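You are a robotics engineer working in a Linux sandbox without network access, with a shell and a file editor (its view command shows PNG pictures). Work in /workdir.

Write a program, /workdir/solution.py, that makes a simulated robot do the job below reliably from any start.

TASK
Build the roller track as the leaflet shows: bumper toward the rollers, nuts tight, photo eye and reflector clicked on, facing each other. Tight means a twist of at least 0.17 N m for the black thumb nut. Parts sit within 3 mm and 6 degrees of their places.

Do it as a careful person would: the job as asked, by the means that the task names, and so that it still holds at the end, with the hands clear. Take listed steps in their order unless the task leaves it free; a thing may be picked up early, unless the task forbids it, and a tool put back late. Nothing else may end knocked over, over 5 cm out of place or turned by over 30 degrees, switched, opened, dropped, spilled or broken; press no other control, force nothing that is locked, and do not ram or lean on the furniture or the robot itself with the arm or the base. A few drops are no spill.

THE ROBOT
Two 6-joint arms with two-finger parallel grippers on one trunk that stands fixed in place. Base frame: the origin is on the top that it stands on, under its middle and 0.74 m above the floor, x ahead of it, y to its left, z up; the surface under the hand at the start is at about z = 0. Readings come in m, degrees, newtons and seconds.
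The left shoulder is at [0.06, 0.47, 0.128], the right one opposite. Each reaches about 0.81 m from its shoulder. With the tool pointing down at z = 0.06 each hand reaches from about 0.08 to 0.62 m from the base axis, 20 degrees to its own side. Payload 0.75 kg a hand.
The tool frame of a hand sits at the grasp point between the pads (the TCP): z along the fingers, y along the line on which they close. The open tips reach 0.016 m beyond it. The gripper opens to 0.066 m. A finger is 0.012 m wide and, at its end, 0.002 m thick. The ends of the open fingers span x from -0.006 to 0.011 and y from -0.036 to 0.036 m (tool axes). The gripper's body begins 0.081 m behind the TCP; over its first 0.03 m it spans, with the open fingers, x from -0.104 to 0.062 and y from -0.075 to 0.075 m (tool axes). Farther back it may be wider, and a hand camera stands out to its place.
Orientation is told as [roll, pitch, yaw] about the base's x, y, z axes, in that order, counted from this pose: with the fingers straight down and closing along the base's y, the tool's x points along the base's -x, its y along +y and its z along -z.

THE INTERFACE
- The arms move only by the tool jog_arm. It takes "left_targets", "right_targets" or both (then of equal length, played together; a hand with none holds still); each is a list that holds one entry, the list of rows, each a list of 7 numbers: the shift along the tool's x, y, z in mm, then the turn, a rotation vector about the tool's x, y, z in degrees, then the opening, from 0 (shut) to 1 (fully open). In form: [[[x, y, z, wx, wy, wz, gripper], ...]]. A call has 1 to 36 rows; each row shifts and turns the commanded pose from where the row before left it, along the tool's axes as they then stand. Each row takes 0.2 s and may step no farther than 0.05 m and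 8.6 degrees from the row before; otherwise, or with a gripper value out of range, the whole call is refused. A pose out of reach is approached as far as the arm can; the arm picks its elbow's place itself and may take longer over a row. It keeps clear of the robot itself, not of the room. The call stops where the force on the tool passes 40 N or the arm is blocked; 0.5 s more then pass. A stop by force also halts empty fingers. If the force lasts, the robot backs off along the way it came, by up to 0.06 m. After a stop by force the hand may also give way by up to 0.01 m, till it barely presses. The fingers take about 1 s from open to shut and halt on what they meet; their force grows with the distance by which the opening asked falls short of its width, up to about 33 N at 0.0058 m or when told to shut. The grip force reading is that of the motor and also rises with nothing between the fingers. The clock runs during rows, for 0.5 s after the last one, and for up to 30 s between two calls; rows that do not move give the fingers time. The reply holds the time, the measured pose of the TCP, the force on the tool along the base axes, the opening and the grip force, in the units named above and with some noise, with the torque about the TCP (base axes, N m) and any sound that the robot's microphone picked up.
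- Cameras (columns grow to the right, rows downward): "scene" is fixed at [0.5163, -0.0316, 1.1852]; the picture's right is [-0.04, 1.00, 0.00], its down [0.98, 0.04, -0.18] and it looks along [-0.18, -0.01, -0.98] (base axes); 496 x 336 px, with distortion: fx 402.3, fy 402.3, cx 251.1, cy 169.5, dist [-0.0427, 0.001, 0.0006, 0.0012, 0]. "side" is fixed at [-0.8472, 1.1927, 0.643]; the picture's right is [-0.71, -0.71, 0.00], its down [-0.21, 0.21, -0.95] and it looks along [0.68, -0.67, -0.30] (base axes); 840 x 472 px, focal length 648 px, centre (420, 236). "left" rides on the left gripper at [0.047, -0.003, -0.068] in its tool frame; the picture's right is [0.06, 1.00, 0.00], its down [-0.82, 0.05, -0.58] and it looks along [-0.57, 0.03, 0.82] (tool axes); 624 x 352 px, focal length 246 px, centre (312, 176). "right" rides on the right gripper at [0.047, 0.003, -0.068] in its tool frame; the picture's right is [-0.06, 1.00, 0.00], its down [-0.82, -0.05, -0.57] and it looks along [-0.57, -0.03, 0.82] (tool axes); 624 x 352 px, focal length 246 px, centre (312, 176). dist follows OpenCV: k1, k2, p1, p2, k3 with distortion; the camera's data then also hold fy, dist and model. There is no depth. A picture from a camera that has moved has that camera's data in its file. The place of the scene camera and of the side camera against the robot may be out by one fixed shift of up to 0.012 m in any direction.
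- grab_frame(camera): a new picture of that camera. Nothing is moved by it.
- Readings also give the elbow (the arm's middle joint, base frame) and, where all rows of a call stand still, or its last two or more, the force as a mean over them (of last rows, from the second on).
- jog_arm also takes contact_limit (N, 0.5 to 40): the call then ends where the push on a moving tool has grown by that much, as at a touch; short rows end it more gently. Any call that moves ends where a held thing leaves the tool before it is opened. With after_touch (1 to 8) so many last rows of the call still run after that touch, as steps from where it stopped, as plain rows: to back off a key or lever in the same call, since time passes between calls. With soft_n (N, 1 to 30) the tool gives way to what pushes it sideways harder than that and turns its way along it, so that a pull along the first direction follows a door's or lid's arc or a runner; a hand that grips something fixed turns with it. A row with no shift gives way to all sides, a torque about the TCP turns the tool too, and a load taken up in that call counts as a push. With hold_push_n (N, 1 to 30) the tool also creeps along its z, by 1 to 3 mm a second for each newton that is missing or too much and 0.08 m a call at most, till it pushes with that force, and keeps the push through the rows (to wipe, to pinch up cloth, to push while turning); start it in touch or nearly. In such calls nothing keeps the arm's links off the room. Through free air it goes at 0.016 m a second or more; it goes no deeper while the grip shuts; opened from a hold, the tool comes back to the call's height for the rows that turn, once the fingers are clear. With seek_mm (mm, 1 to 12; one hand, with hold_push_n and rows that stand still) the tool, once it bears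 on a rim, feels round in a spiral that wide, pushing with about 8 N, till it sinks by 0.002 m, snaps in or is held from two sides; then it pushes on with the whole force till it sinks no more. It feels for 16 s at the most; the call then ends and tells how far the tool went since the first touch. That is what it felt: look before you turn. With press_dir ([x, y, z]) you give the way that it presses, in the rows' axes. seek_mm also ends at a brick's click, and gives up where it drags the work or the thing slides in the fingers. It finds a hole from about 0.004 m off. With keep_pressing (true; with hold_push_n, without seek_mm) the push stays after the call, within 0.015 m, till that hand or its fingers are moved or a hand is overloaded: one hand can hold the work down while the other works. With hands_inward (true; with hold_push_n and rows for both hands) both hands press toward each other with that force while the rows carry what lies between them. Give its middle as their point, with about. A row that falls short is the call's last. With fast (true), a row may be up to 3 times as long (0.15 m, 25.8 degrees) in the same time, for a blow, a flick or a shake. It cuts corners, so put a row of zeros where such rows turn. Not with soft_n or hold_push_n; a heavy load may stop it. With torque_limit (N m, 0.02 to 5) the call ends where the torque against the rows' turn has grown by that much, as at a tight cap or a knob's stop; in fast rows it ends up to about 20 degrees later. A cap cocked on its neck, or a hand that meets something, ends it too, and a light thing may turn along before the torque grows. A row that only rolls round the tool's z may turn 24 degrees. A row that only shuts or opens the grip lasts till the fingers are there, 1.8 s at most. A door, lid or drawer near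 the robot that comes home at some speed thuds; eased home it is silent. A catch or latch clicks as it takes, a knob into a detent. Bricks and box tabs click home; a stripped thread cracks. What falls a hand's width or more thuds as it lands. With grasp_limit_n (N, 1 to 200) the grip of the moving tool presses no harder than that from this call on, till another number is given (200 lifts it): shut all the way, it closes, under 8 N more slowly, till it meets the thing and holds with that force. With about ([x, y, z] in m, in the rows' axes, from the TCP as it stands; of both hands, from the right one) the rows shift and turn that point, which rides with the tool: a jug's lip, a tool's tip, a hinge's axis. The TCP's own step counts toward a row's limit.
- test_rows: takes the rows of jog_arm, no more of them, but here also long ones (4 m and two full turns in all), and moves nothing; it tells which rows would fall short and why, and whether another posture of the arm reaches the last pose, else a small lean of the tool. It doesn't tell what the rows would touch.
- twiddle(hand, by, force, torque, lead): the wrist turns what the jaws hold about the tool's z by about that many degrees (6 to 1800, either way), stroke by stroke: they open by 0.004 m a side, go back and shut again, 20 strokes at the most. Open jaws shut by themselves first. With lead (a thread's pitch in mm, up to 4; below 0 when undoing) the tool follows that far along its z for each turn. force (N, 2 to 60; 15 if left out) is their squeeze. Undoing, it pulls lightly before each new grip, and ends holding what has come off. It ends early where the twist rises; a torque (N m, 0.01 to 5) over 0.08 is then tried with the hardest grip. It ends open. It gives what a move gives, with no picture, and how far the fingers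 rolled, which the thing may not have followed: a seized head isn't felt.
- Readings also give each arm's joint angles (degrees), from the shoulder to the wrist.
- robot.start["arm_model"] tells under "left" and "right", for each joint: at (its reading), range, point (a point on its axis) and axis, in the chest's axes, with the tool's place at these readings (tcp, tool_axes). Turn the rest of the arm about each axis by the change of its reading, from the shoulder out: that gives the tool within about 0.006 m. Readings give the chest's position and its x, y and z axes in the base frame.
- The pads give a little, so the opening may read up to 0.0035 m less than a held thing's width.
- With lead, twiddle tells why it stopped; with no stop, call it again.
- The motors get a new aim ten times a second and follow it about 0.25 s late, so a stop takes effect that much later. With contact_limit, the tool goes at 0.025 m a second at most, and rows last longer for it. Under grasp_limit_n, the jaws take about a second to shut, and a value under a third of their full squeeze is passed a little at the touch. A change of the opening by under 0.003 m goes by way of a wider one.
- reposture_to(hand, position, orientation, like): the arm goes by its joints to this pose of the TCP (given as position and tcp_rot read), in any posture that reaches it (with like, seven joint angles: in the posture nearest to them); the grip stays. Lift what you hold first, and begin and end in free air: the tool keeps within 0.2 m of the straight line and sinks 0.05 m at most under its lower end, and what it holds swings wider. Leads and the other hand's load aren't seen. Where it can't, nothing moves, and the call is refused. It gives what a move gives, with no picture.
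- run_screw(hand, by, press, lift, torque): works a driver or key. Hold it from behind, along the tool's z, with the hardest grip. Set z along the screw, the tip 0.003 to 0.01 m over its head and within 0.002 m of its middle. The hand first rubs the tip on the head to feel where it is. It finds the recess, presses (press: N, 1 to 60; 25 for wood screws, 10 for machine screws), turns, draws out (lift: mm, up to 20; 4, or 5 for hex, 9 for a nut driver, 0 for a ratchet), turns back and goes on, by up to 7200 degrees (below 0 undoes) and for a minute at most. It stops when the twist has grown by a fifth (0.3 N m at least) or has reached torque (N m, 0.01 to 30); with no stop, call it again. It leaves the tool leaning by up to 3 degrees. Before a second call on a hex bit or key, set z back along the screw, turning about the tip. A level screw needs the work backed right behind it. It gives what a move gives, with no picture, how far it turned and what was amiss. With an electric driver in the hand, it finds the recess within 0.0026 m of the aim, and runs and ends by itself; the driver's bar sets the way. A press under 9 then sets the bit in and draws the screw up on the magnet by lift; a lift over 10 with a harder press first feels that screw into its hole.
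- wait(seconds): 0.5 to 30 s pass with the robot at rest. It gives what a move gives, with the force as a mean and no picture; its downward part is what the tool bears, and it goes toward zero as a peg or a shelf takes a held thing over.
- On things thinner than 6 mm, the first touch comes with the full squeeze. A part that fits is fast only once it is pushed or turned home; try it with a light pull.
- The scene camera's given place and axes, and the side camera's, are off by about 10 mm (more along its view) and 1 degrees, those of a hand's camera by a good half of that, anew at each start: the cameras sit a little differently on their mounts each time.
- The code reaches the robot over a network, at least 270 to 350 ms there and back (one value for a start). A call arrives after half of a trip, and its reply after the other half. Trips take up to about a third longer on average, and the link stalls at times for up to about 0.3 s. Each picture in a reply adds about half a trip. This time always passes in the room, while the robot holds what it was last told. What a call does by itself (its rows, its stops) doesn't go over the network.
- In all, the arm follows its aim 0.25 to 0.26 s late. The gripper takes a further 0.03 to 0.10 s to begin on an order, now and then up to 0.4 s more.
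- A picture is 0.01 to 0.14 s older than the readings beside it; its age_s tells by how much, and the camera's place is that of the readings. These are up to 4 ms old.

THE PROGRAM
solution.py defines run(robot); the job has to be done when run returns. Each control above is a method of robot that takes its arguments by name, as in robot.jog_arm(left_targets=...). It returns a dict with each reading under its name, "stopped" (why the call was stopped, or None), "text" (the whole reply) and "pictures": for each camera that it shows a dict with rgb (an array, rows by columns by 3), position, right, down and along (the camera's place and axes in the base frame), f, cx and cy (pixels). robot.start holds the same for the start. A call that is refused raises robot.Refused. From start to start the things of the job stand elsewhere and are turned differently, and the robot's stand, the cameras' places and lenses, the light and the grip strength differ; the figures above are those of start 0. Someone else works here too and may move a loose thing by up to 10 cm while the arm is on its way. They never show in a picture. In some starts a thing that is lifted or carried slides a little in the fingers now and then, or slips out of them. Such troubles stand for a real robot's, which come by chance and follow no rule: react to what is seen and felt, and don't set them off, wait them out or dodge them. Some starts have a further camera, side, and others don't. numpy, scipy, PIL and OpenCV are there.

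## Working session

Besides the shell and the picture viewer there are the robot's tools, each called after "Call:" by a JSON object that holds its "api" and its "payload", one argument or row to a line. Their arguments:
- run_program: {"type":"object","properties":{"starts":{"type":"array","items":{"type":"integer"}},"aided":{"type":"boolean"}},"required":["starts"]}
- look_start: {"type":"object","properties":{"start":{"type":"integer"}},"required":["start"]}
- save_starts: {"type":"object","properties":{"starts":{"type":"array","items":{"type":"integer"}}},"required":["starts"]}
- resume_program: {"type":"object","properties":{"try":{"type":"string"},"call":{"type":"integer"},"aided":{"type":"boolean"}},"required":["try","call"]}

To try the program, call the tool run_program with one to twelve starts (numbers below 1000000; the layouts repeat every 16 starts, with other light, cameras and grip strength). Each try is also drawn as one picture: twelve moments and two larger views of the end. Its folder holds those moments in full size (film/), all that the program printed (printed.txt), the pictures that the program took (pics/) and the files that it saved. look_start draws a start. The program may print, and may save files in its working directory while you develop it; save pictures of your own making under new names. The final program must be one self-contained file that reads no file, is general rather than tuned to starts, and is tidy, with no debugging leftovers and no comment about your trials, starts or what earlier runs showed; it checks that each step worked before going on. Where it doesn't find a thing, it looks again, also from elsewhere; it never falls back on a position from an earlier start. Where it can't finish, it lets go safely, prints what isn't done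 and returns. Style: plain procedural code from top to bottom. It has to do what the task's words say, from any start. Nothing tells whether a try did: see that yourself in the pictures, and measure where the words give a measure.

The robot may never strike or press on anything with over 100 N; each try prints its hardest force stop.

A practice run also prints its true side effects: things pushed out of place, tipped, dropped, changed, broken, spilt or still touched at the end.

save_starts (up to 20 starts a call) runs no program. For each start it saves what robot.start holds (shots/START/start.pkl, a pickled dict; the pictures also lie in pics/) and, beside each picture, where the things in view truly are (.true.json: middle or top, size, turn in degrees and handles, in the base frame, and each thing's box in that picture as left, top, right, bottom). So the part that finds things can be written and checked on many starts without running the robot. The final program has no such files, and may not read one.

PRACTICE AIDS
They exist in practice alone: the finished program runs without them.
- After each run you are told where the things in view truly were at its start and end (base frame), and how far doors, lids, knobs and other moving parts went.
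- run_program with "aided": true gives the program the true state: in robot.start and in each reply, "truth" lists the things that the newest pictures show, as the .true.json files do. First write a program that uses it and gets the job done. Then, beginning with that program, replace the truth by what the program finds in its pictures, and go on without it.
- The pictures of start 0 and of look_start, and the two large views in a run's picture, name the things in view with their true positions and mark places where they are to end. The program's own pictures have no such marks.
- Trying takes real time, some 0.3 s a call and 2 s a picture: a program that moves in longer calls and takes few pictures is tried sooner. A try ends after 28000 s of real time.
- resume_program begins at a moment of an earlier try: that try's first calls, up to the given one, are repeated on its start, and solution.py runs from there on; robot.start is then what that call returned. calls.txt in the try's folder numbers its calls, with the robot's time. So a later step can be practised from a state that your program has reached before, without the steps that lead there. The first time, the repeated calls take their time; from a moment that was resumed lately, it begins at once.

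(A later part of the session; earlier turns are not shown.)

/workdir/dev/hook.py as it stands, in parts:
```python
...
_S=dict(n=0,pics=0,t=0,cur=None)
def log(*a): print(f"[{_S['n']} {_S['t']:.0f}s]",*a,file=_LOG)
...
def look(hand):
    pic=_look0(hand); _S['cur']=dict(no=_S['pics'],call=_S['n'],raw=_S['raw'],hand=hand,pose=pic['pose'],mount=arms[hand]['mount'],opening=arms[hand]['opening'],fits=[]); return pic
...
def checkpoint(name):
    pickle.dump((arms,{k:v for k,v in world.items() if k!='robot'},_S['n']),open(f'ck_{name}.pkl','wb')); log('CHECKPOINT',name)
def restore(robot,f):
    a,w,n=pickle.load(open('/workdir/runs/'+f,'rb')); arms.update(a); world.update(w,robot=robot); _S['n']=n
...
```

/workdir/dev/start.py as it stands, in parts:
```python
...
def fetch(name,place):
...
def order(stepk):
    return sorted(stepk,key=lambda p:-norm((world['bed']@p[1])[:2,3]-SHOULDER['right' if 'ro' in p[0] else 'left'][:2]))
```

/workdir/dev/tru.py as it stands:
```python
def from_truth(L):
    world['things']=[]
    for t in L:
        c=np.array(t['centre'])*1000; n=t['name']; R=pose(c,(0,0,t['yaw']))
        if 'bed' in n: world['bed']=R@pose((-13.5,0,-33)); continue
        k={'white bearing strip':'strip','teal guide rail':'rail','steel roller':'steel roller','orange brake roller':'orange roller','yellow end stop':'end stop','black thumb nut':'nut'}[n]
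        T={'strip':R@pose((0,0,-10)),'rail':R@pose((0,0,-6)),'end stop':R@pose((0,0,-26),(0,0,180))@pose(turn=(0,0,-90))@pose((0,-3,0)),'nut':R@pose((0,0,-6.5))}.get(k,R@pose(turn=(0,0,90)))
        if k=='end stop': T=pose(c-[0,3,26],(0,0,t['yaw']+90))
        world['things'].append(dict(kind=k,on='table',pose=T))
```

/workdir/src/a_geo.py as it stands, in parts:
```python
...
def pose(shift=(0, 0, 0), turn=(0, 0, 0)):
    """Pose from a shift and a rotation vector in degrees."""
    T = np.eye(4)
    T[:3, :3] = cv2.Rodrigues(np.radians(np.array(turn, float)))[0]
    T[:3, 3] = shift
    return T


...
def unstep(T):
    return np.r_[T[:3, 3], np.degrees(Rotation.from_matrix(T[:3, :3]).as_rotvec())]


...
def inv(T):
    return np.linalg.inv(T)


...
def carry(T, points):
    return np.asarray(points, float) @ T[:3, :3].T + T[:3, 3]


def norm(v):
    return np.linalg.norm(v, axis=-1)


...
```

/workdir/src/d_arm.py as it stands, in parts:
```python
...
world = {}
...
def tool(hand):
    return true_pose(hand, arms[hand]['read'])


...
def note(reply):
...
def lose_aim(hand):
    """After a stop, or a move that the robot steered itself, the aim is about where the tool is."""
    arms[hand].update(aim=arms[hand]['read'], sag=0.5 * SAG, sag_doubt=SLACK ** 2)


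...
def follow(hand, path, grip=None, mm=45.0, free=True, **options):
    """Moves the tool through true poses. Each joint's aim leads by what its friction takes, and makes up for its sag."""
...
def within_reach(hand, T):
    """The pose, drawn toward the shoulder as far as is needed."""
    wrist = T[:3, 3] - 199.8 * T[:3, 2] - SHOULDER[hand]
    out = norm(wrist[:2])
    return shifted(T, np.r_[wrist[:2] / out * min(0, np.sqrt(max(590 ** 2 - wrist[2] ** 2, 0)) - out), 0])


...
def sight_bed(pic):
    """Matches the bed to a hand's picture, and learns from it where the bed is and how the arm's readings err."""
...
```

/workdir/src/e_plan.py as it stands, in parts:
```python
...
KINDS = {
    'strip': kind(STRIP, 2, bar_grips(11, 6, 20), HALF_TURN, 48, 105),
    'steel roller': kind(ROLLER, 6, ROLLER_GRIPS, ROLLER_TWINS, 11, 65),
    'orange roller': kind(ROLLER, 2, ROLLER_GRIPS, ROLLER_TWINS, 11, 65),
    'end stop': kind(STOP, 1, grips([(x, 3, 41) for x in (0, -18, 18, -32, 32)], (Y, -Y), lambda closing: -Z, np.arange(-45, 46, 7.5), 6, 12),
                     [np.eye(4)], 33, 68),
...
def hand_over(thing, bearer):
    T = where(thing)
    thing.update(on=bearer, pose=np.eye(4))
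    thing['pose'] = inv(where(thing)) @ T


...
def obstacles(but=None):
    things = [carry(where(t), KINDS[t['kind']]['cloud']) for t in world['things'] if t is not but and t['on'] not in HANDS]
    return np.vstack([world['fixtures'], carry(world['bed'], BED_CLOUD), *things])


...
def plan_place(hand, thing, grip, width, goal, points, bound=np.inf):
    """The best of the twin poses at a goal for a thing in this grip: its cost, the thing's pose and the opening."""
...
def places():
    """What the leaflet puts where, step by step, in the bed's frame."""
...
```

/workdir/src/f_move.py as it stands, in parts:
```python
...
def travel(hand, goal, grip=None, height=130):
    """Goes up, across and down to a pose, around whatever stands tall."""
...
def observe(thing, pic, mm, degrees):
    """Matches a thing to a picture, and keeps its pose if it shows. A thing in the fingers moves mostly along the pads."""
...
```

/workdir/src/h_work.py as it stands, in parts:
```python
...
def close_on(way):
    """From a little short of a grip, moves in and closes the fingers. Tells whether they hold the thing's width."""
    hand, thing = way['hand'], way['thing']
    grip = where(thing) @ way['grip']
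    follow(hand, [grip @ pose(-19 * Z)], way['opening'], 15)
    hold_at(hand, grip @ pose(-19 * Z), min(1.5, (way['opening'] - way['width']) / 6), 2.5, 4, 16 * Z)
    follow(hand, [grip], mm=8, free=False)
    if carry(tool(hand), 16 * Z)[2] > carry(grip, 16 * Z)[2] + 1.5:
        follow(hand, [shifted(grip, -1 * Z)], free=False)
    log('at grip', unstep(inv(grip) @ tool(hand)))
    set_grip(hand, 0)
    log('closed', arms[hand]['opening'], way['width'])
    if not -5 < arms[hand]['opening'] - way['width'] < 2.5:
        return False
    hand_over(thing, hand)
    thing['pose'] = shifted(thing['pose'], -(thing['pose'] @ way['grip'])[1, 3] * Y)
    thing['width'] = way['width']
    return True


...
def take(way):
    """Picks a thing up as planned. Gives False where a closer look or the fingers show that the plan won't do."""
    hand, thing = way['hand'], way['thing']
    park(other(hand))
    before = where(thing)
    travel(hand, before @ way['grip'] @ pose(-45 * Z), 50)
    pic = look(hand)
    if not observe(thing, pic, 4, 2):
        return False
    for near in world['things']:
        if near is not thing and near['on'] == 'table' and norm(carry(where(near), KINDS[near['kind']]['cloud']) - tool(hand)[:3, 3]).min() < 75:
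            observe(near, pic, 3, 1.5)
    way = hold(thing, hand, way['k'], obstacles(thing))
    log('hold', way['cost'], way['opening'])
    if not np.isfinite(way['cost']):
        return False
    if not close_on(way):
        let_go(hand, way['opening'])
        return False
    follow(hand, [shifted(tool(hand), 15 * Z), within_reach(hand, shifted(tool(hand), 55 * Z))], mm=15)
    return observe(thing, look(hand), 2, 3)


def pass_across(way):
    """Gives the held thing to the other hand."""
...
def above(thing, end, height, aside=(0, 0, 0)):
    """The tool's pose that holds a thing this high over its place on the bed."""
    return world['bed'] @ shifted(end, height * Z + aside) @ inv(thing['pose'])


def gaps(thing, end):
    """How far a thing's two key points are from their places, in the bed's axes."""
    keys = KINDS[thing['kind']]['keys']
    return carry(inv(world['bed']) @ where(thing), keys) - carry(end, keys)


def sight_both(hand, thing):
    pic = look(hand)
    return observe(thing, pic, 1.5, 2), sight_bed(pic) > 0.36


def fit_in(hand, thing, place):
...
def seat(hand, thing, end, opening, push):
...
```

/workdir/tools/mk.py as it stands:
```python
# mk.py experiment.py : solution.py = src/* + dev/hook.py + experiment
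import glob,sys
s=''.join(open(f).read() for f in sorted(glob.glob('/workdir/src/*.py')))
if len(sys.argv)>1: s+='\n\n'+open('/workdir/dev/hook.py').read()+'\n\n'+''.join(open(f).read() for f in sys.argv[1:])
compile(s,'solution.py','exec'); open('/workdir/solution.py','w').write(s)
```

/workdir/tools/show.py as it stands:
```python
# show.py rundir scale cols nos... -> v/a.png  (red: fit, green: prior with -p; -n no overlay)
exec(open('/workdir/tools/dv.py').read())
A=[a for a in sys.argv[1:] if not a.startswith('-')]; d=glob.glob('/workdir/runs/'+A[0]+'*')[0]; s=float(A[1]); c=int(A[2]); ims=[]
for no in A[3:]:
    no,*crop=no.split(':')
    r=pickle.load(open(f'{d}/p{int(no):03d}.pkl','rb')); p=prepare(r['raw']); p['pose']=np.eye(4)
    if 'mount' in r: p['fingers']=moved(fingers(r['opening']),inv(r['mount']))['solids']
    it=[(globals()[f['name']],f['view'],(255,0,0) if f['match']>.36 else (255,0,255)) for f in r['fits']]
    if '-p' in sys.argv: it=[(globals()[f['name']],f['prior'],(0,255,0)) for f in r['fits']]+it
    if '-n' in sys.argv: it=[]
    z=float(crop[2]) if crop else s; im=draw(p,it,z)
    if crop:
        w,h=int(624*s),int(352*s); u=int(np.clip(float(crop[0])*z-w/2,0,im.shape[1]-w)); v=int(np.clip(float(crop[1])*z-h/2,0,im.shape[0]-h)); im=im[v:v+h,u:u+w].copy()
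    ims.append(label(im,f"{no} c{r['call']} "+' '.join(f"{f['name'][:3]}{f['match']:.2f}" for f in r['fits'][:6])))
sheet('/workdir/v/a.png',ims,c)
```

```bash
cd /workdir; cut -c1-170 runs/013_start4/log.txt | sed -n 10,130p
```

```text
[13 34s]   p5 BED m0.58 n997 [ 0.71  0.77  1.23 -0.02 -0.42 -0.1 ] sd [0.2 0.2 0.4 0.3 0.2 0.1] 0.1s
[15 41s]   p6 BED m0.57 n1311 [ 0.11 -0.42 -0.57 -0.15  0.01  0.  ] sd [0.3 0.2 0.3 0.2 0.2 0.1] 0.1s
[16 46s] CHECKPOINT cal
[16 46s] PLAN strip left 0.8402027642582186 False [306. 251.   8.]
[18 49s]   p7 STRIP m0.68 n341 [-2.8   0.8  -0.24  0.16  0.5   0.25] sd [0.4 0.4 0.5 1.2 0.2 0.1] 0.1s
[18 49s] hold 0.0 30
[20 53s] at grip [-0.31 -0.95 -0.3   0.05  0.01 -0.29]
[21 54s] closed 13.6 14
[23 56s]   p8 STRIP m0.62 n300 [-0.24 -0.09 -0.5  -0.09 -0.39 -0.11] sd [0.2 0.3 0.2 1.  0.1 0.1] 0.1s
[23 56s] place 0.5214921706814228 30 lean 6.999553927331122
[25 63s]   p9 STRIP m0.58 n300 [ 0.09 -0.09 -0.15 -0.19  0.01  0.06] sd [0.3 0.4 0.2 1.1 0.1 0.1] 0.1s
[25 63s]   p9 BED m0.67 n364 [ 0.48  0.46 -0.5   0.03 -0.07  0.07] sd [0.5 0.1 0.2 0.3 0.2 0.1] 0.0s
[27 65s]   p10 STRIP m0.56 n300 [-0.12  0.11  0.13  0.21  0.08 -0.05] sd [0.3 0.4 0.2 1.1 0.1 0.1] 0.1s
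[27 65s]   p10 BED m0.59 n259 [ 0.05 -0.   -0.09  0.02 -0.01  0.  ] sd [0.9 1.  1.  0.3 0.4 0.5] 0.0s
[31 70s] hover True [ 0.36  0.16 52.35  0.36  0.19 52.42]
[32 72s] down [-0.33  0.07 41.5  -0.33 -0.12 41.22] [ 1.5 -1.9  4.3]
[33 72s]   p11 STRIP m0.57 n300 [-0.    0.06 -0.01  0.18  0.02  0.02] sd [0.3 0.4 0.2 1.1 0.1 0.1] 0.1s
[33 72s]   p11 BED m0.56 n240 [ 0.01 -0.18  0.06 -0.01 -0.01 -0.02] sd [0.9 1.  0.9 0.2 0.4 0.4] 0.0s
[33 72s] seen [-0.45  0.46 41.54 -0.45  0.29 41.02]
[34 75s] seated [ 0.86  0.17  0.14  0.86 -0.82 -0.15] [ 3.7 -6.8 12.2]
[37 79s]   p12 BED m0.49 n453 [ 0.25 -0.16  0.48  0.07 -0.04 -0.01] sd [0.8 0.1 0.3 0.3 0.2 0.1] 0.1s
[37 79s]   p12 STRIP m0.64 n328 [ 0.8   0.84  1.31  0.04  0.04 -0.1 ] sd [0.4 0.4 0.5 1.3 0.2 0.1] 0.0s
[37 79s] result True [0.8  1.03 1.38 0.8  0.65 1.23]
[37 79s] PLAN strip left 0.2553554044976535 False [382. 438.   0.]
[39 86s]   p13 STRIP m0.67 n330 [-3.77  0.71 -0.79  0.1   0.82 -0.18] sd [0.3 0.4 0.7 1.2 0.3 0.1] 0.1s
[39 86s] hold 0.0 30
[41 90s] at grip [-2.17 -0.53 -0.48  0.13 -0.15 -0.01]
[42 91s] closed 13.6 14
[44 93s]   p14 STRIP m0.70 n277 [-0.   -0.04 -1.17  0.01 -0.52 -0.01] sd [0.2 0.2 0.3 0.7 0.2 0.1] 0.1s
[44 93s] place 0.22088598655330205 30 lean 0.30846786664213877
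[46 99s]   p15 STRIP m0.62 n276 [ 0.02  0.08 -0.05  0.18 -0.04 -0.04] sd [0.2 0.3 0.3 0.9 0.2 0.1] 0.1s
[46 99s]   p15 BED m0.44 n584 [ 0.99  1.04  0.75  0.22  0.02 -0.11] sd [0.2 0.5 0.6 0.4 0.3 0.3] 0.0s
[48 101s]   p16 STRIP m0.62 n271 [-0.07  0.03  0.12  0.07  0.06 -0.  ] sd [0.2 0.3 0.3 0.9 0.2 0.1] 0.1s
[48 101s]   p16 BED m0.44 n500 [ 0.3   0.31  0.14 -0.    0.01 -0.04] sd [0.3 0.5 0.6 0.3 0.3 0.3] 0.0s
[53 107s] hover False [ 0.39  0.16 51.62  0.39  0.63 52.26]
[54 109s] down [-0.5  -0.28 41.21 -0.5  -0.08 41.85] [ 1.9 -5.4  3.6]
[55 109s]   p17 STRIP m0.65 n272 [ 0.02  0.02 -0.    0.03  0.01  0.01] sd [0.2 0.3 0.3 0.8 0.2 0.1] 0.1s
[55 109s]   p17 BED m0.49 n419 [ 0.12  0.32  0.15  0.03 -0.05  0.04] sd [0.3 0.6 0.6 0.3 0.3 0.2] 0.0s
[55 109s] seen [-0.71 -0.22 41.11 -0.71 -0.05 41.51]
[56 112s] seated [ 0.55 -0.68  1.23  0.54 -1.04  2.15] [ 1.5 -1.4  3.5]
[59 115s]   p18 BED m0.45 n708 [ 0.12  0.35 -0.2   0.04 -0.04  0.05] sd [0.2 0.2 0.3 0.3 0.2 0.1] 0.1s
[59 115s]   p18 STRIP m0.59 n317 [-0.07 -0.19  1.01 -0.01  0.14 -0.09] sd [0.4 0.4 0.8 1.3 0.4 0.1] 0.0s
[59 115s] result True [-0.07 -0.02  1.26 -0.07 -0.36  0.75]
[59 115s] CHECKPOINT s0
[59 115s] PLAN steel roller right 0.03333333333525652 False [ -15. -223.   10.]
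[62 128s]   p19 ROLLER m0.40 n138 [-1.91 -1.87  0.64 -0.    0.36 -0.36] sd [ 2.8  0.2  1.4 99.9  2.7  0.3] 0.1s
[62 128s] hold 0.0 36
[65 132s] at grip [-0.08 -0.23  1.06  0.23  0.16  0.32]
[66 134s] closed 19.0 20
[68 136s]   p20 ROLLER m0.51 n111 [-1.28  0.16 -1.32 -0.01 -0.67 -0.08] sd [  1.4   0.1   0.4 100.    0.7   0.2] 0.1s
[68 136s] place 0.031905818362618035 36 lean 14.675294680534206
[70 143s]   p21 ROLLER m0.40 n119 [ 0.37 -0.03  0.4  -0.   -1.02 -0.08] sd [  1.6   0.1   0.5 100.    0.8   0.2] 0.1s
[70 143s]   p21 BED m0.60 n251 [ 1.12  0.77  0.23 -0.05  0.05 -0.12] sd [0.1 0.2 0.4 0.2 0.2 0.1] 0.0s
[72 145s]   p22 ROLLER m0.24 n93 [-0.09 -0.18  0.28 -0.06 -6.36  2.96] sd [17.2  1.1  2.9 99.9  5.7  2.2] 0.1s
[72 145s]   p22 BED m0.51 n127 [-0.2   0.33  0.28  0.04 -0.11  0.06] sd [0.4 1.3 1.7 1.2 0.6 0.5] 0.0s
[77 151s] hover False [ 0.89  2.38 13.48  0.15  2.38 13.33]
[78 153s] down [-1.05  0.17  4.63  0.78  0.19  4.35] [-0.2 -3.6  4.2]
[79 153s]   p23 ROLLER m0.49 n115 [ 1.32 -0.07  0.24  0.   -3.37 -0.63] sd [  1.3   0.1   0.4 100.    0.8   0.2] 0.1s
[79 153s]   p23 BED m0.45 n172 [-0.03  0.02 -0.25  0.04 -0.02  0.04] sd [0.4 1.  1.4 0.9 0.5 0.5] 0.0s
[79 153s] seen [-1.22 -1.22  1.23  1.04 -0.99  8.64]
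[81 160s]   p24 ROLLER m0.46 n115 [ 0.07 -0.08  0.54  0.    0.13 -0.08] sd [ 1.4  0.1  0.4 99.8  0.8  0.2] 0.1s
[81 160s]   p24 BED m0.45 n167 [-0.05  0.21  0.04  0.06 -0.02  0.03] sd [0.4 1.1 1.4 1.  0.5 0.5] 0.0s
[81 160s] wiggled [-1.33 -2.82  3.37  0.35 -2.81  2.75]
[82 162s] seated [-1.17 -2.45  0.48 -0.6  -2.44  0.57] [-0.5 -1.4  7.8]
[85 165s]   p25 BED m0.44 n301 [-0.21  0.18 -0.11  0.01 -0.02  0.06] sd [0.5 1.  2.  1.4 0.5 0.5] 0.1s
[85 165s]   p25 ROLLER m0.41 n165 [ 1.3  -1.08  0.18  0.   -0.41  0.06] sd [ 1.1  0.1  0.8 99.9  1.1  0.2] 0.0s
[85 165s] result True [-1.18 -1.3   0.02 -0.81 -1.3   0.89]
[85 165s] PLAN steel roller right 0.22070469654166358 False [ 435. -344.   18.]
[87 175s]   p26 ROLLER m0.45 n134 [ 5.52  3.27 -1.02 -0.   -0.95 -0.29] sd [  2.4   0.1   0.9 100.    2.    0.2] 0.1s
[87 175s]   p26 ROLLER m0.52 n142 [ 0.08  2.65  1.57  0.   -0.35 -0.27] sd [  1.2   0.3   0.7 100.    1.2   0.5] 0.0s
[87 175s] hold 0.1111111111111111 30
[91 181s] at grip [ 0.41  0.62  0.64  0.1   0.02 -0.12]
[92 182s] closed 19.0 20
[94 184s]   p27 ROLLER m0.32 n123 [-1.37 -0.27  2.34 -0.01  1.79  0.4 ] sd [  4.4   0.3   1.  100.    1.5   0.4] 0.1s
[94 184s] PLAN steel roller right 0.2450056259887286 False [ 321. -344.   18.]
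[96 189s]   p28 ROLLER m0.00 n0 [0. 0. 0. 0. 0. 0.] sd [100. 100. 100. 100. 100. 100.] 0.1s
[96 189s] PLAN steel roller right 0.2450056259887286 False [ 321. -344.   18.]
[98 194s]   p29 ROLLER m0.00 n0 [0. 0. 0. 0. 0. 0.] sd [100. 100. 100. 100. 100. 100.] 0.1s
[98 194s] Traceback (most recent call last):
  File "solution.py", line 1100, in run
    try: f(_R(robot))
         ~^^^^^^^^^^^
  File "solution.py", line 1144, in run
    hand,thing=fetch(name,place)
               ~~~~~^^^^^^^^^^^^
  File "solution.py", line 1133, in fetch
    else: raise Exception('no take')
          ^^^^^^^^^^^^^^^^^^^^^^^^^^
Exception: no take
```

```bash
cd /workdir; python tools/show.py 013_start4 1 3 19 20 21 22 23 24 25 26 27; cp v/a.png v/b.png; python tools/show.py 013_start0 1 3 21 22 23 -p
```

```text
(no output)
```

View /workdir/v/b.png

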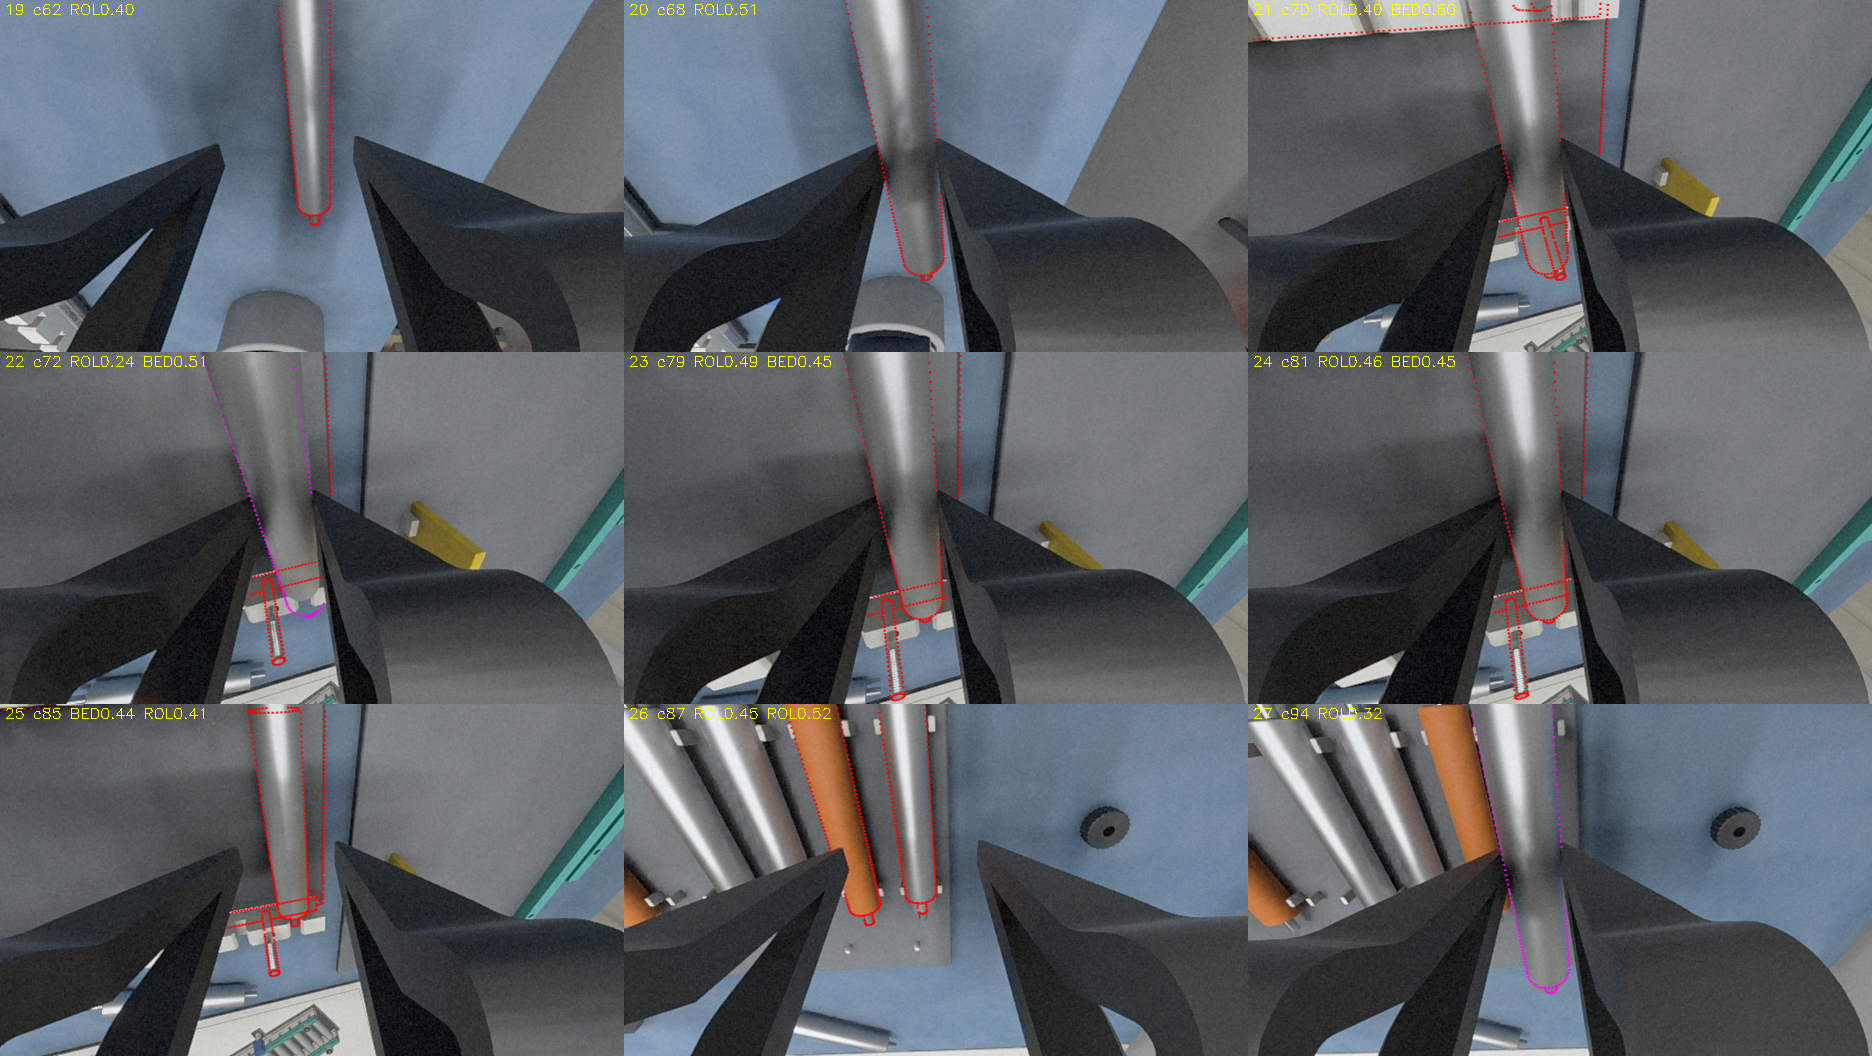

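View /workdir/v/a.png

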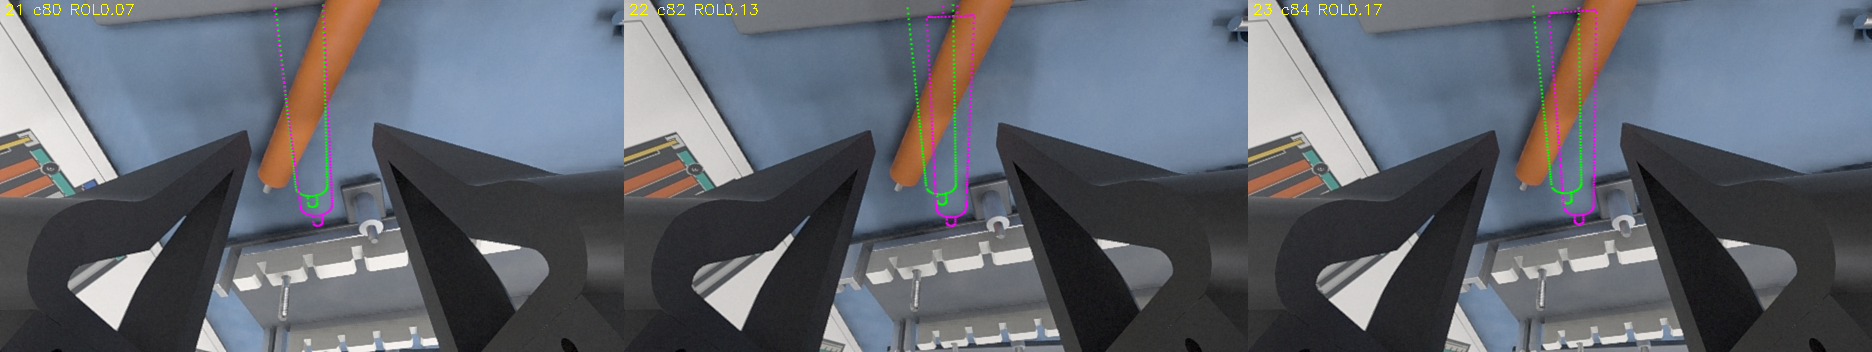

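```bash
cd /workdir; python - <<'E'
s=open('src/h_work.py').read()
s=s.replace("travel(hand, before @ way['grip'] @ pose(-45 * Z), 50)","travel(hand, within_reach(hand, before @ way['grip'] @ pose((25, 0, -55))), 50)")
s=s.replace("""    follow(hand, [grip @ pose(-19 * Z)], way['opening'], 15)""","""    follow(hand, [grip @ pose(-35 * Z), grip @ pose(-19 * Z)], way['opening'], 15)""")
s=s.replace("    return observe(thing, look(hand), 2, 3)\n\n\ndef pass","    observe(thing, look(hand), 1.5, 2)\n    return True\n\n\ndef pass")
open('src/h_work.py','w').write(s)
s=open('dev/hook.py').read()
s+='''
_hold0=hold_at
def hold_at(hand,T,mm=0.6,high=2.0,tries=6,point=(0,0,0)):
    e=[]; ok=False
    for k in range(tries+1):
        off=carry(tool(hand),np.reshape(point,(-1,3)))-carry(T,np.reshape(point,(-1,3))); e.append(off[norm(off[:,:2]).argmax()].round(1))
        if norm(off[:,:2]).max()<mm and np.abs(off[:,2]).max()<high: ok=True; break
        if k<tries: follow(hand,[T])
    log('  hold_at',ok,*e); return ok
'''
open('dev/hook.py','w').write(s)
E
cat > dev/e11.py <<'E'
@dev
def run(robot):
    restore(robot,'013_start0/ck_s0.pkl')
    for n,stepk in ((2,places()[2]),(3,places()[3])):
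        for name,place in order(stepk):
            hand,thing=fetch(name,place)
            r=fit_in(hand,thing,place)
            if not r: log('FAILED'); return
            seat(hand,thing,*r,2)
        checkpoint(f's{n}')
    _S['verbose']=1
    place=places()[4][0][1]
    its=KINDS['nut']; its['fees']=its['fees']+5*(its['grips'][:,2,2]>-0.999)
    hand,thing=fetch('nut',place); entry=16
    cost, end, opening = plan_place(hand, thing, inv(thing['pose']), thing['width'], world['bed'] @ place, obstacles())
    end = inv(world['bed']) @ end
    travel(hand, above(thing, end, entry + 30)); sight_both(hand, thing)
    follow(hand, [above(thing, end, entry + 7)], mm=20); sight_both(hand, thing)
    hold_at(hand, above(thing, end, entry + 4), 0.6, 2, 8, thing['pose'][:3,3]); log('nut in hand',unstep(thing['pose']))
    checkpoint('nut')
    for h in (entry-1,entry-4,entry-7):
        follow(hand, [above(thing, end, h)], mm=3, free=False); log('down',h,gaps(thing,end)[0])
    sight_both(hand,thing); log('seen',gaps(thing,end)[0])
    for k in range(4):
        r=note(robot.twiddle(hand=hand,by=720,force=15,torque=0.25,lead=1)); lose_aim(hand)
        log(r['stopped'],unstep(inv(world['bed']@end)@tool(hand)))
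        if thing['on']==hand: hand_over(thing,'table')
        pic=look(hand); sight_bed(pic); observe(thing,pic,3,2); log('nut',gaps(thing,end)[0])
E
python tools/mk.py dev/start.py dev/e11.py
```

```text
(no output)
```

Call:
{"api": "resume_program", "payload": {
  "try": "013_start0",
  "call": 76,
  "aided": true
}}

```text
start 0: the program ran to its end; ended at 550 s after 99 calls; force stops 0; side effects: none; picture: runs/014_start0/film.png
truly, at the start (base frame, m): roller track bed middle [0.335, -0.007, 0.033], turned 9.0 degrees; white bearing strip middle [0.426, 0.314, 0.018], turned 178.0 degrees; teal guide rail middle [0.36, 0.393, 0.014], turned 0.0 degrees; white bearing strip middle [0.458, 0.251, 0.018], turned 0.0 degrees; teal guide rail middle [0.36, 0.348, 0.014], turned 0.0 degrees; steel roller middle [0.275, -0.299, 0.018], turned -110.0 degrees; steel roller middle [0.201, -0.189, 0.01], turned 85.0 degrees; steel roller middle [0.573, -0.467, 0.01], turned 151.0 degrees; steel roller middle [0.371, -0.294, 0.018], turned 0.0 degrees; steel roller middle [0.56, -0.332, 0.01], turned -57.0 degrees; steel roller middle [0.446, -0.519, 0.01], turned -173.0 degrees; orange brake roller middle [0.074, -0.285, 0.01], turned 172.0 degrees; orange brake roller middle [0.411, -0.171, 0.014], turned 178.0 degrees; yellow end stop middle [0.426, 0.208, 0.034], turned -90.0 degrees; black thumb nut middle [0.207, -0.469, 0.007], turned 162.0 degrees; black thumb nut middle [0.321, -0.222, 0.015], turned -150.0 degrees
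truly, at the end (base frame, m): roller track bed middle [0.335, -0.008, 0.033], turned 10.0 degrees; white bearing strip middle [0.332, -0.074, 0.028], turned -170.0 degrees; teal guide rail middle [0.312, 0.053, 0.044], turned 10.0 degrees; white bearing strip middle [0.312, 0.053, 0.028], turned -170.0 degrees; teal guide rail middle [0.332, -0.075, 0.044], turned -171.0 degrees; steel roller middle [0.275, -0.299, 0.018], turned -110.0 degrees; steel roller middle [0.201, -0.189, 0.01], turned 85.0 degrees; steel roller middle [0.573, -0.467, 0.01], turned 151.0 degrees; steel roller middle [0.371, -0.294, 0.018], turned 0.0 degrees; steel roller middle [0.56, -0.332, 0.01], turned -57.0 degrees; steel roller middle [0.446, -0.519, 0.01], turned -173.0 degrees; orange brake roller middle [0.074, -0.285, 0.01], turned 172.0 degrees; orange brake roller middle [0.411, -0.171, 0.014], turned 178.0 degrees; yellow end stop middle [0.479, 0.016, 0.036], turned 10.0 degrees; black thumb nut middle [0.207, -0.469, 0.007], turned 162.0 degrees; black thumb nut middle [0.229, -0.092, 0.061], turned -112.0 degrees
```

```bash
cd /workdir; cut -c1-330 runs/014_start0/log.txt | grep -v "RAIL m\|jog_arm {} F" 
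```

```text
[76 0s] PLAN end stop left 0.4276310121857189 False [424.32 203.06   6.91]
[79 185s]   p1 STOP m0.76 n199 [-1.67  1.33  1.69  0.58  0.11  0.18] sd [1.7 1.2 1.2 1.4 3.3 0.1] 0.1s
[79 185s] hold 0.0 28
[82 189s]   hold_at True [-1.  -1.6 -2.1] [ 0.2  0.6 -2.5] [0.  0.1 0.1]
[83 190s] at grip [-0.09 -1.13 -0.88  0.21 -0.06  0.23]
[84 192s] closed 10.9 12
[86 194s]   p2 STOP m0.76 n156 [ 0.61  0.06  1.05  0.18  0.79 -0.13] sd [0.7 0.8 0.8 0.9 0.9 0.1] 0.1s
[86 194s] place 0.0995890639421724 28 lean 21.64710861607623
[88 199s]   p3 STOP m0.36 n148 [-0.64 -0.34 -1.89 -0.45  0.56  0.67] sd [19.7  0.9  5.   1.   6.4  0.1] 0.1s
[88 199s]   p3 BED m0.71 n465 [-0.36 -0.48  0.74 -0.03  0.13  0.05] sd [0.2 0.3 0.6 0.6 0.3 0.1] 0.0s
[90 201s]   p4 STOP m0.39 n148 [-2.2  -0.24 -2.45 -0.41  0.23  0.21] sd [3.1 0.9 3.9 1.  3.3 0.1] 0.1s
[90 201s]   p4 BED m0.58 n301 [-0.17  0.47 -0.66  0.15 -0.08  0.03] sd [0.2 0.1 0.2 0.5 0.4 0.2] 0.0s
[95 207s]   hold_at False [-0.3 -1.5  1. ] [ 0.8 -0.7 -0.2] [-0.8 -0.4 -1.3] [ 0.5 -0.9  1.5] [ 1.3 -0.8  0. ] [ 0.7 -0.4 -2.3]
[95 207s] hover False [ 0.19 -0.52 35.13  0.61 -0.53 34.74]
[96 208s] down [-0.03  0.8  23.27 -0.53  0.8  23.42] [-11.3  10.   -1.6]
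[97 208s]   p5 STOP m0.72 n137 [-2.01 -0.33 -5.78 -0.42 -1.35 -0.11] sd [1.  0.8 1.2 1.  1.3 0.1] 0.1s
[97 208s]   p5 BED m0.47 n214 [-0.11 -0.03  0.01  0.    0.01 -0.01] sd [0.2 0.6 1.8 1.3 0.5 0.3] 0.0s
[97 208s] seen [-0.33 -1.82 14.82 -0.57 -1.86 18.34]
[98 211s] seated [ 1.75 -0.37  3.1   1.33 -0.38  2.49] [10.  -8.5  5. ]
[101 214s]   p6 BED m0.63 n374 [-0.16 -0.39  0.43 -0.01  0.09  0.08] sd [0.1 0.3 0.7 0.6 0.3 0.1] 0.1s
[101 214s]   p6 STOP m0.88 n163 [-0.92  0.15  0.8   0.65  0.1  -0.19] sd [2.1 1.2 2.  1.3 2.8 0.1] 0.0s
[101 214s] result True [-0.38 -0.92  0.92  0.08 -0.92  0.68]
[101 214s] CHECKPOINT s2
[101 214s] PLAN rail left 4.773642116809619 False [356.15 346.37   9.23]
[103 220s] hold 0.7143163540787899 21.0
[105 224s]   hold_at True [-0.2 -2.2  0.5] [-0.5  0.1 -1. ]
[106 225s] at grip [-0.8  -1.    0.44 -0.18  0.1  -0.01]
[107 226s] closed 12.9 14
[109 228s] place 4.402227758393128 30 lean 37.683598102935434
[112 238s]   p9 BED m0.52 n1012 [ 2.34 -0.49 -0.13  0.03 -0.09 -0.07] sd [0.2 0.1 0.3 0.2 0.3 0.1] 0.1s
[114 240s]   p10 BED m0.56 n515 [ 0.68 -0.42  0.37  0.12 -0.   -0.1 ] sd [0.2 0.2 0.3 0.4 0.3 0.2] 0.0s
[116 242s]   hold_at True [1.6 1.6 1.2] [ 0.7  0.7 -0.2] [ 0.3  0.2 -0.1]
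[116 242s] hover True [ 0.34  0.18 31.92  0.34  0.09 31.41]
[117 244s] down [-0.17 -0.21 25.41 -0.17 -0.6  25.89] [ 0.7 -9.7  4.7]
[118 244s]   p11 BED m0.56 n418 [-0.03 -0.11  0.13  0.04 -0.03  0.01] sd [0.1 0.2 0.2 0.4 0.3 0.2] 0.0s
[118 244s] seen [-0.01 -0.71 25.23 -0.   -1.26 25.96]
[120 252s]   p12 BED m0.54 n301 [ 0.05 -0.12  0.28 -0.   -0.01 -0.02] sd [0.1 0.3 0.2 0.4 0.3 0.2] 0.0s
[120 252s] wiggled [-0.15  0.26 14.07 -0.14 -0.33 16.38]
[121 254s] seated [ 1.07  0.05  2.42  1.07 -0.02  2.51] [  1.3 -15.8   3.3]
[124 257s]   p13 BED m0.56 n653 [ 0.42 -0.98  0.15  0.06 -0.02 -0.01] sd [0.2 0.1 0.2 0.2 0.2 0.1] 0.1s
[124 257s] result True [ 0.61 -0.14  0.9   0.61  0.1   1.33]
[124 257s] PLAN rail left 0.6944444444419492 False [360. 393.   8.]
[127 267s] hold 0.0 30
[128 270s]   hold_at True [ 0.3  0.5 -0.2]
[129 271s] at grip [ 0.48 -2.72 -0.16  0.18  0.2   0.5 ]
[130 272s] closed 12.9 14
[132 274s] place 0.23779421014722724 30 lean 0.5976900596916621
[134 278s]   p16 BED m0.47 n800 [ 0.18 -0.72  0.09  0.02  0.01  0.08] sd [0.3 0.3 0.4 0.3 0.3 0.1] 0.0s
[136 280s]   p17 BED m0.42 n307 [ 0.23  0.01 -0.01  0.   -0.02  0.  ] sd [0.4 0.8 0.9 0.7 0.6 0.5] 0.0s
[140 285s]   hold_at True [0.8 0.8 2.5] [ 0.7  0.5 -0.3] [-0.7  0.3 -1.7] [-0.7  0.3 -1.5] [-0.6  0.1 -1.2]
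[140 285s] hover True [-0.55 -0.06 31.58 -0.55  0.23 30.8 ]
[141 287s] down [-0.55  0.41 21.59 -0.55 -0.39 21.63] [ 1.  -1.6  4.3]
[142 287s]   p18 BED m0.45 n227 [ 0.05  0.15 -0.24 -0.03 -0.02  0.02] sd [0.3 1.  0.9 0.5 0.5 0.5] 0.0s
[142 287s] seen [-0.58 -0.64 21.19 -0.58 -1.15 21.7 ]
[143 289s] seated [-0.57  0.15  0.06 -0.57 -0.45  0.75] [ 1.3 -2.5  8.5]
[146 292s]   p19 BED m0.47 n637 [ 0.14 -1.11 -0.54 -0.05 -0.03 -0.06] sd [0.3 0.2 0.3 0.3 0.3 0.1] 0.1s
[146 292s] result True [-0.59  0.95  1.81 -0.59  0.63  2.17]
[146 292s] CHECKPOINT s3
[146 292s] PLAN nut right 0.3725474677828941 False [ 321.  -222.     8.5]
[149 304s]   p20 NUT m0.66 n90 [ 2.11  0.55 -0.57 -0.94  0.28 -0.  ] sd [ 0.8  0.9  1.5  1.8  2.4 97.9] 0.1s
[149 304s] hold 0.0 39.2
[150 306s]   hold_at True [0.9 0.9 0.3]
[151 308s] at grip [-0.16  0.56 -0.19  0.1  -0.05 -0.06]
[152 310s] closed 21.8 23.2
[154 312s]   p21 NUT m0.61 n71 [ 0.32  0.34 -0.47 -1.98  1.14  0.01] sd [  0.5   0.5   0.7   1.4   1.9 100. ] 0.1s
[158 331s]   p22 NUT m0.56 n72 [ 0.05  0.1  -0.16 -0.38  0.32  0.  ] sd [  0.5   0.6   0.7   1.7   1.8 100. ] 0.1s
[158 331s]   p22 BED m0.51 n603 [ 1.13 -0.21  0.18  0.04 -0.05 -0.13] sd [0.3 0.4 0.6 0.3 0.3 0.3] 0.0s
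[160 333s]   p23 NUT m0.56 n72 [ 0.02  0.06 -0.11 -0.04  0.06 -0.  ] sd [  0.5   0.6   0.8   1.5   1.8 100. ] 0.1s
[160 333s]   p23 BED m0.53 n513 [ 0.22 -0.    0.    0.04 -0.01 -0.03] sd [0.3 0.5 0.6 0.3 0.3 0.3] 0.0s
[163 337s]   hold_at True [ 1.  -0.6  2.1] [-0.4  0.6  0.2] [-0.2  0.6  0.2] [-0.3  0.5  0.1]
[163 337s] nut in hand [   3.02   -0.08   20.64   88.56 -153.55   -2.23]
[163 337s] CHECKPOINT nut
[164 338s] down 15 [-0.16 -0.03 14.7 ]
[165 340s] down 12 [-0.64  0.29 11.79]
[166 341s] down 9 [-0.16  0.32  8.49]
[167 341s]   p24 NUT m0.52 n70 [ 0.2   0.46  0.21 -0.27  0.07 -0.01] sd [  0.6   0.7   0.9   1.5   1.9 100. ] 0.1s
[167 341s]   p24 BED m0.57 n458 [ 0.16 -0.04  0.19  0.03 -0.03 -0.01] sd [0.3 0.4 0.6 0.2 0.3 0.3] 0.0s
[167 341s] seen [-0.31 -0.21  8.59]
[168 428s]   > twiddle {'hand': 'right', 'by': 720, 'force': 15, 'torque': 0.25, 'lead': 1} F [-0.5, -1.0, 0.2] M [0.02, -0.04, -0.02] open 0.0659 0.1 fingers rolled: 431.0 / strokes: 6 / stopped: the twist at the wrist rose to the torque asked for
[168 428s] the twist at the wrist rose to the torque asked for [   0.77   -0.38   15.07 -175.5   -18.58   -3.6 ]
[169 428s]   p25 BED m0.41 n424 [-0.13 -0.14  0.02 -0.04 -0.06 -0.  ] sd [0.2 0.4 0.8 0.5 0.3 0.1] 0.1s
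[169 428s]   p25 NUT m0.48 n91 [1.05 1.72 9.98 1.61 0.59 0.05] sd [ 0.4  0.5  0.5  1.4  1.6 32.5] 0.0s
[169 428s] nut [-0.8   0.68  4.48]
[170 521s]   > twiddle {'hand': 'right', 'by': 720, 'force': 15, 'torque': 0.25, 'lead': 1} F [-1.0, -1.3, 0.2] M [0.02, -0.06, 0.07] open 0.0659 0.1 fingers rolled: 124.0 / strokes: 5 / stopped: the twist at the wrist rose to the torque asked for
[170 521s] the twist at the wrist rose to the torque asked for [  -2.59   -1.65   10.41 -173.37  -32.75   -3.01]
[171 521s]   p26 BED m0.50 n548 [ 0.2  -0.15 -0.09 -0.03 -0.05 -0.13] sd [0.3 0.3 0.6 0.4 0.5 0.2] 0.1s
[171 521s]   p26 NUT m0.55 n90 [0.63 0.01 0.59 0.45 0.26 0.02] sd [ 0.4  0.4  0.5  1.1  1.4 79.7] 0.1s
[171 521s] nut [-0.9   0.03  5.06]
[172 536s]   > twiddle {'hand': 'right', 'by': 720, 'force': 15, 'torque': 0.25, 'lead': 1} F [1.3, 1.9, 1.4] M [-0.13, -0.03, 0.1] open 0.0402 0.1 fingers rolled: 0.0 / strokes: 2 / stopped: the twist at the wrist rose to the torque asked for
[172 536s] the twist at the wrist rose to the torque asked for [  -2.84   -1.83   10.44 -172.46  -38.05   -2.27]
[173 536s]   p27 BED m0.53 n328 [ 0.07 -0.14 -0.21 -0.05 -0.05  0.03] sd [0.2 0.3 0.5 0.3 0.4 0.1] 0.1s
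[173 536s]   p27 NUT m0.53 n91 [-0.19 -0.01 -0.   -0.02  0.1  -0.01] sd [ 0.3  0.4  0.4  1.2  1.3 89.4] 0.0s
[173 536s] nut [-0.86  0.22  5.06]
[174 549s]   > twiddle {'hand': 'right', 'by': 720, 'force': 15, 'torque': 0.25, 'lead': 1} F [-0.2, 0.4, -0.1] M [-0.05, -0.04, 0.01] open 0.0374 0.1 fingers rolled: 0.0 / strokes: 2 / stopped: the twist at the wrist rose to the torque asked for
[174 549s] the twist at the wrist rose to the torque asked for [  -2.22   -1.44   10.59 -171.32  -43.42   -2.02]
[175 549s]   p28 BED m0.50 n352 [-0.28 -0.02 -0.11 -0.02  0.01  0.01] sd [0.3 0.3 0.5 0.3 0.5 0.1] 0.1s
[175 549s]   p28 NUT m0.54 n90 [-0.   -0.26  0.13 -0.01  0.16 -0.02] sd [ 0.3  0.4  0.4  1.2  1.2 83.8] 0.1s
[175 549s] nut [-1.09  0.29  5.22]
```

```bash
cd /workdir; python tools/show.py 014 1 3 1 2 3 4 5 6 ; cp v/a.png v/b.png; python tools/show.py 014 1 3 20:312:100:3 23:312:160:3 24:312:160:3 25:312:160:3 26:312:160:3 28:312:160:3 -n; ls runs/014_start0 runs/014_start0/film; tail -12 runs/014_start0/calls.txt | cut -c1-300
```

```text
runs/014_start0:
calls.txt
ck_nut.pkl
ck_s2.pkl
ck_s3.pkl
film
film.png
log.txt
p001.pkl
p002.pkl
p003.pkl
p004.pkl
p005.pkl
p006.pkl
p007.pkl
p008.pkl
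p009.pkl
p010.pkl
p011.pkl
p012.pkl
p013.pkl
p014.pkl
p015.pkl
p016.pkl
p017.pkl
p018.pkl
p019.pkl
p020.pkl
p021.pkl
p022.pkl
p023.pkl
p024.pkl
p025.pkl
p026.pkl
p027.pkl
p028.pkl
pics
printed.txt
solution.py

runs/014_start0/film:
00_0s.png
01_22s.png
02_54s.png
03_74s.png
04_100s.png
05_121s.png
06_164s.png
07_203s.png
08_240s.png
09_282s.png
10_428s.png
11_550s.png
164 338.2 s jog_arm
165 339.6 s jog_arm
166 340.8 s jog_arm
167 341.1 s grab_frame
168 428.0 s twiddle
169 428.3 s grab_frame
170 520.9 s twiddle
171 521.1 s grab_frame
172 535.6 s twiddle
173 535.9 s grab_frame
174 549.0 s twiddle
175 549.3 s grab_frame
```

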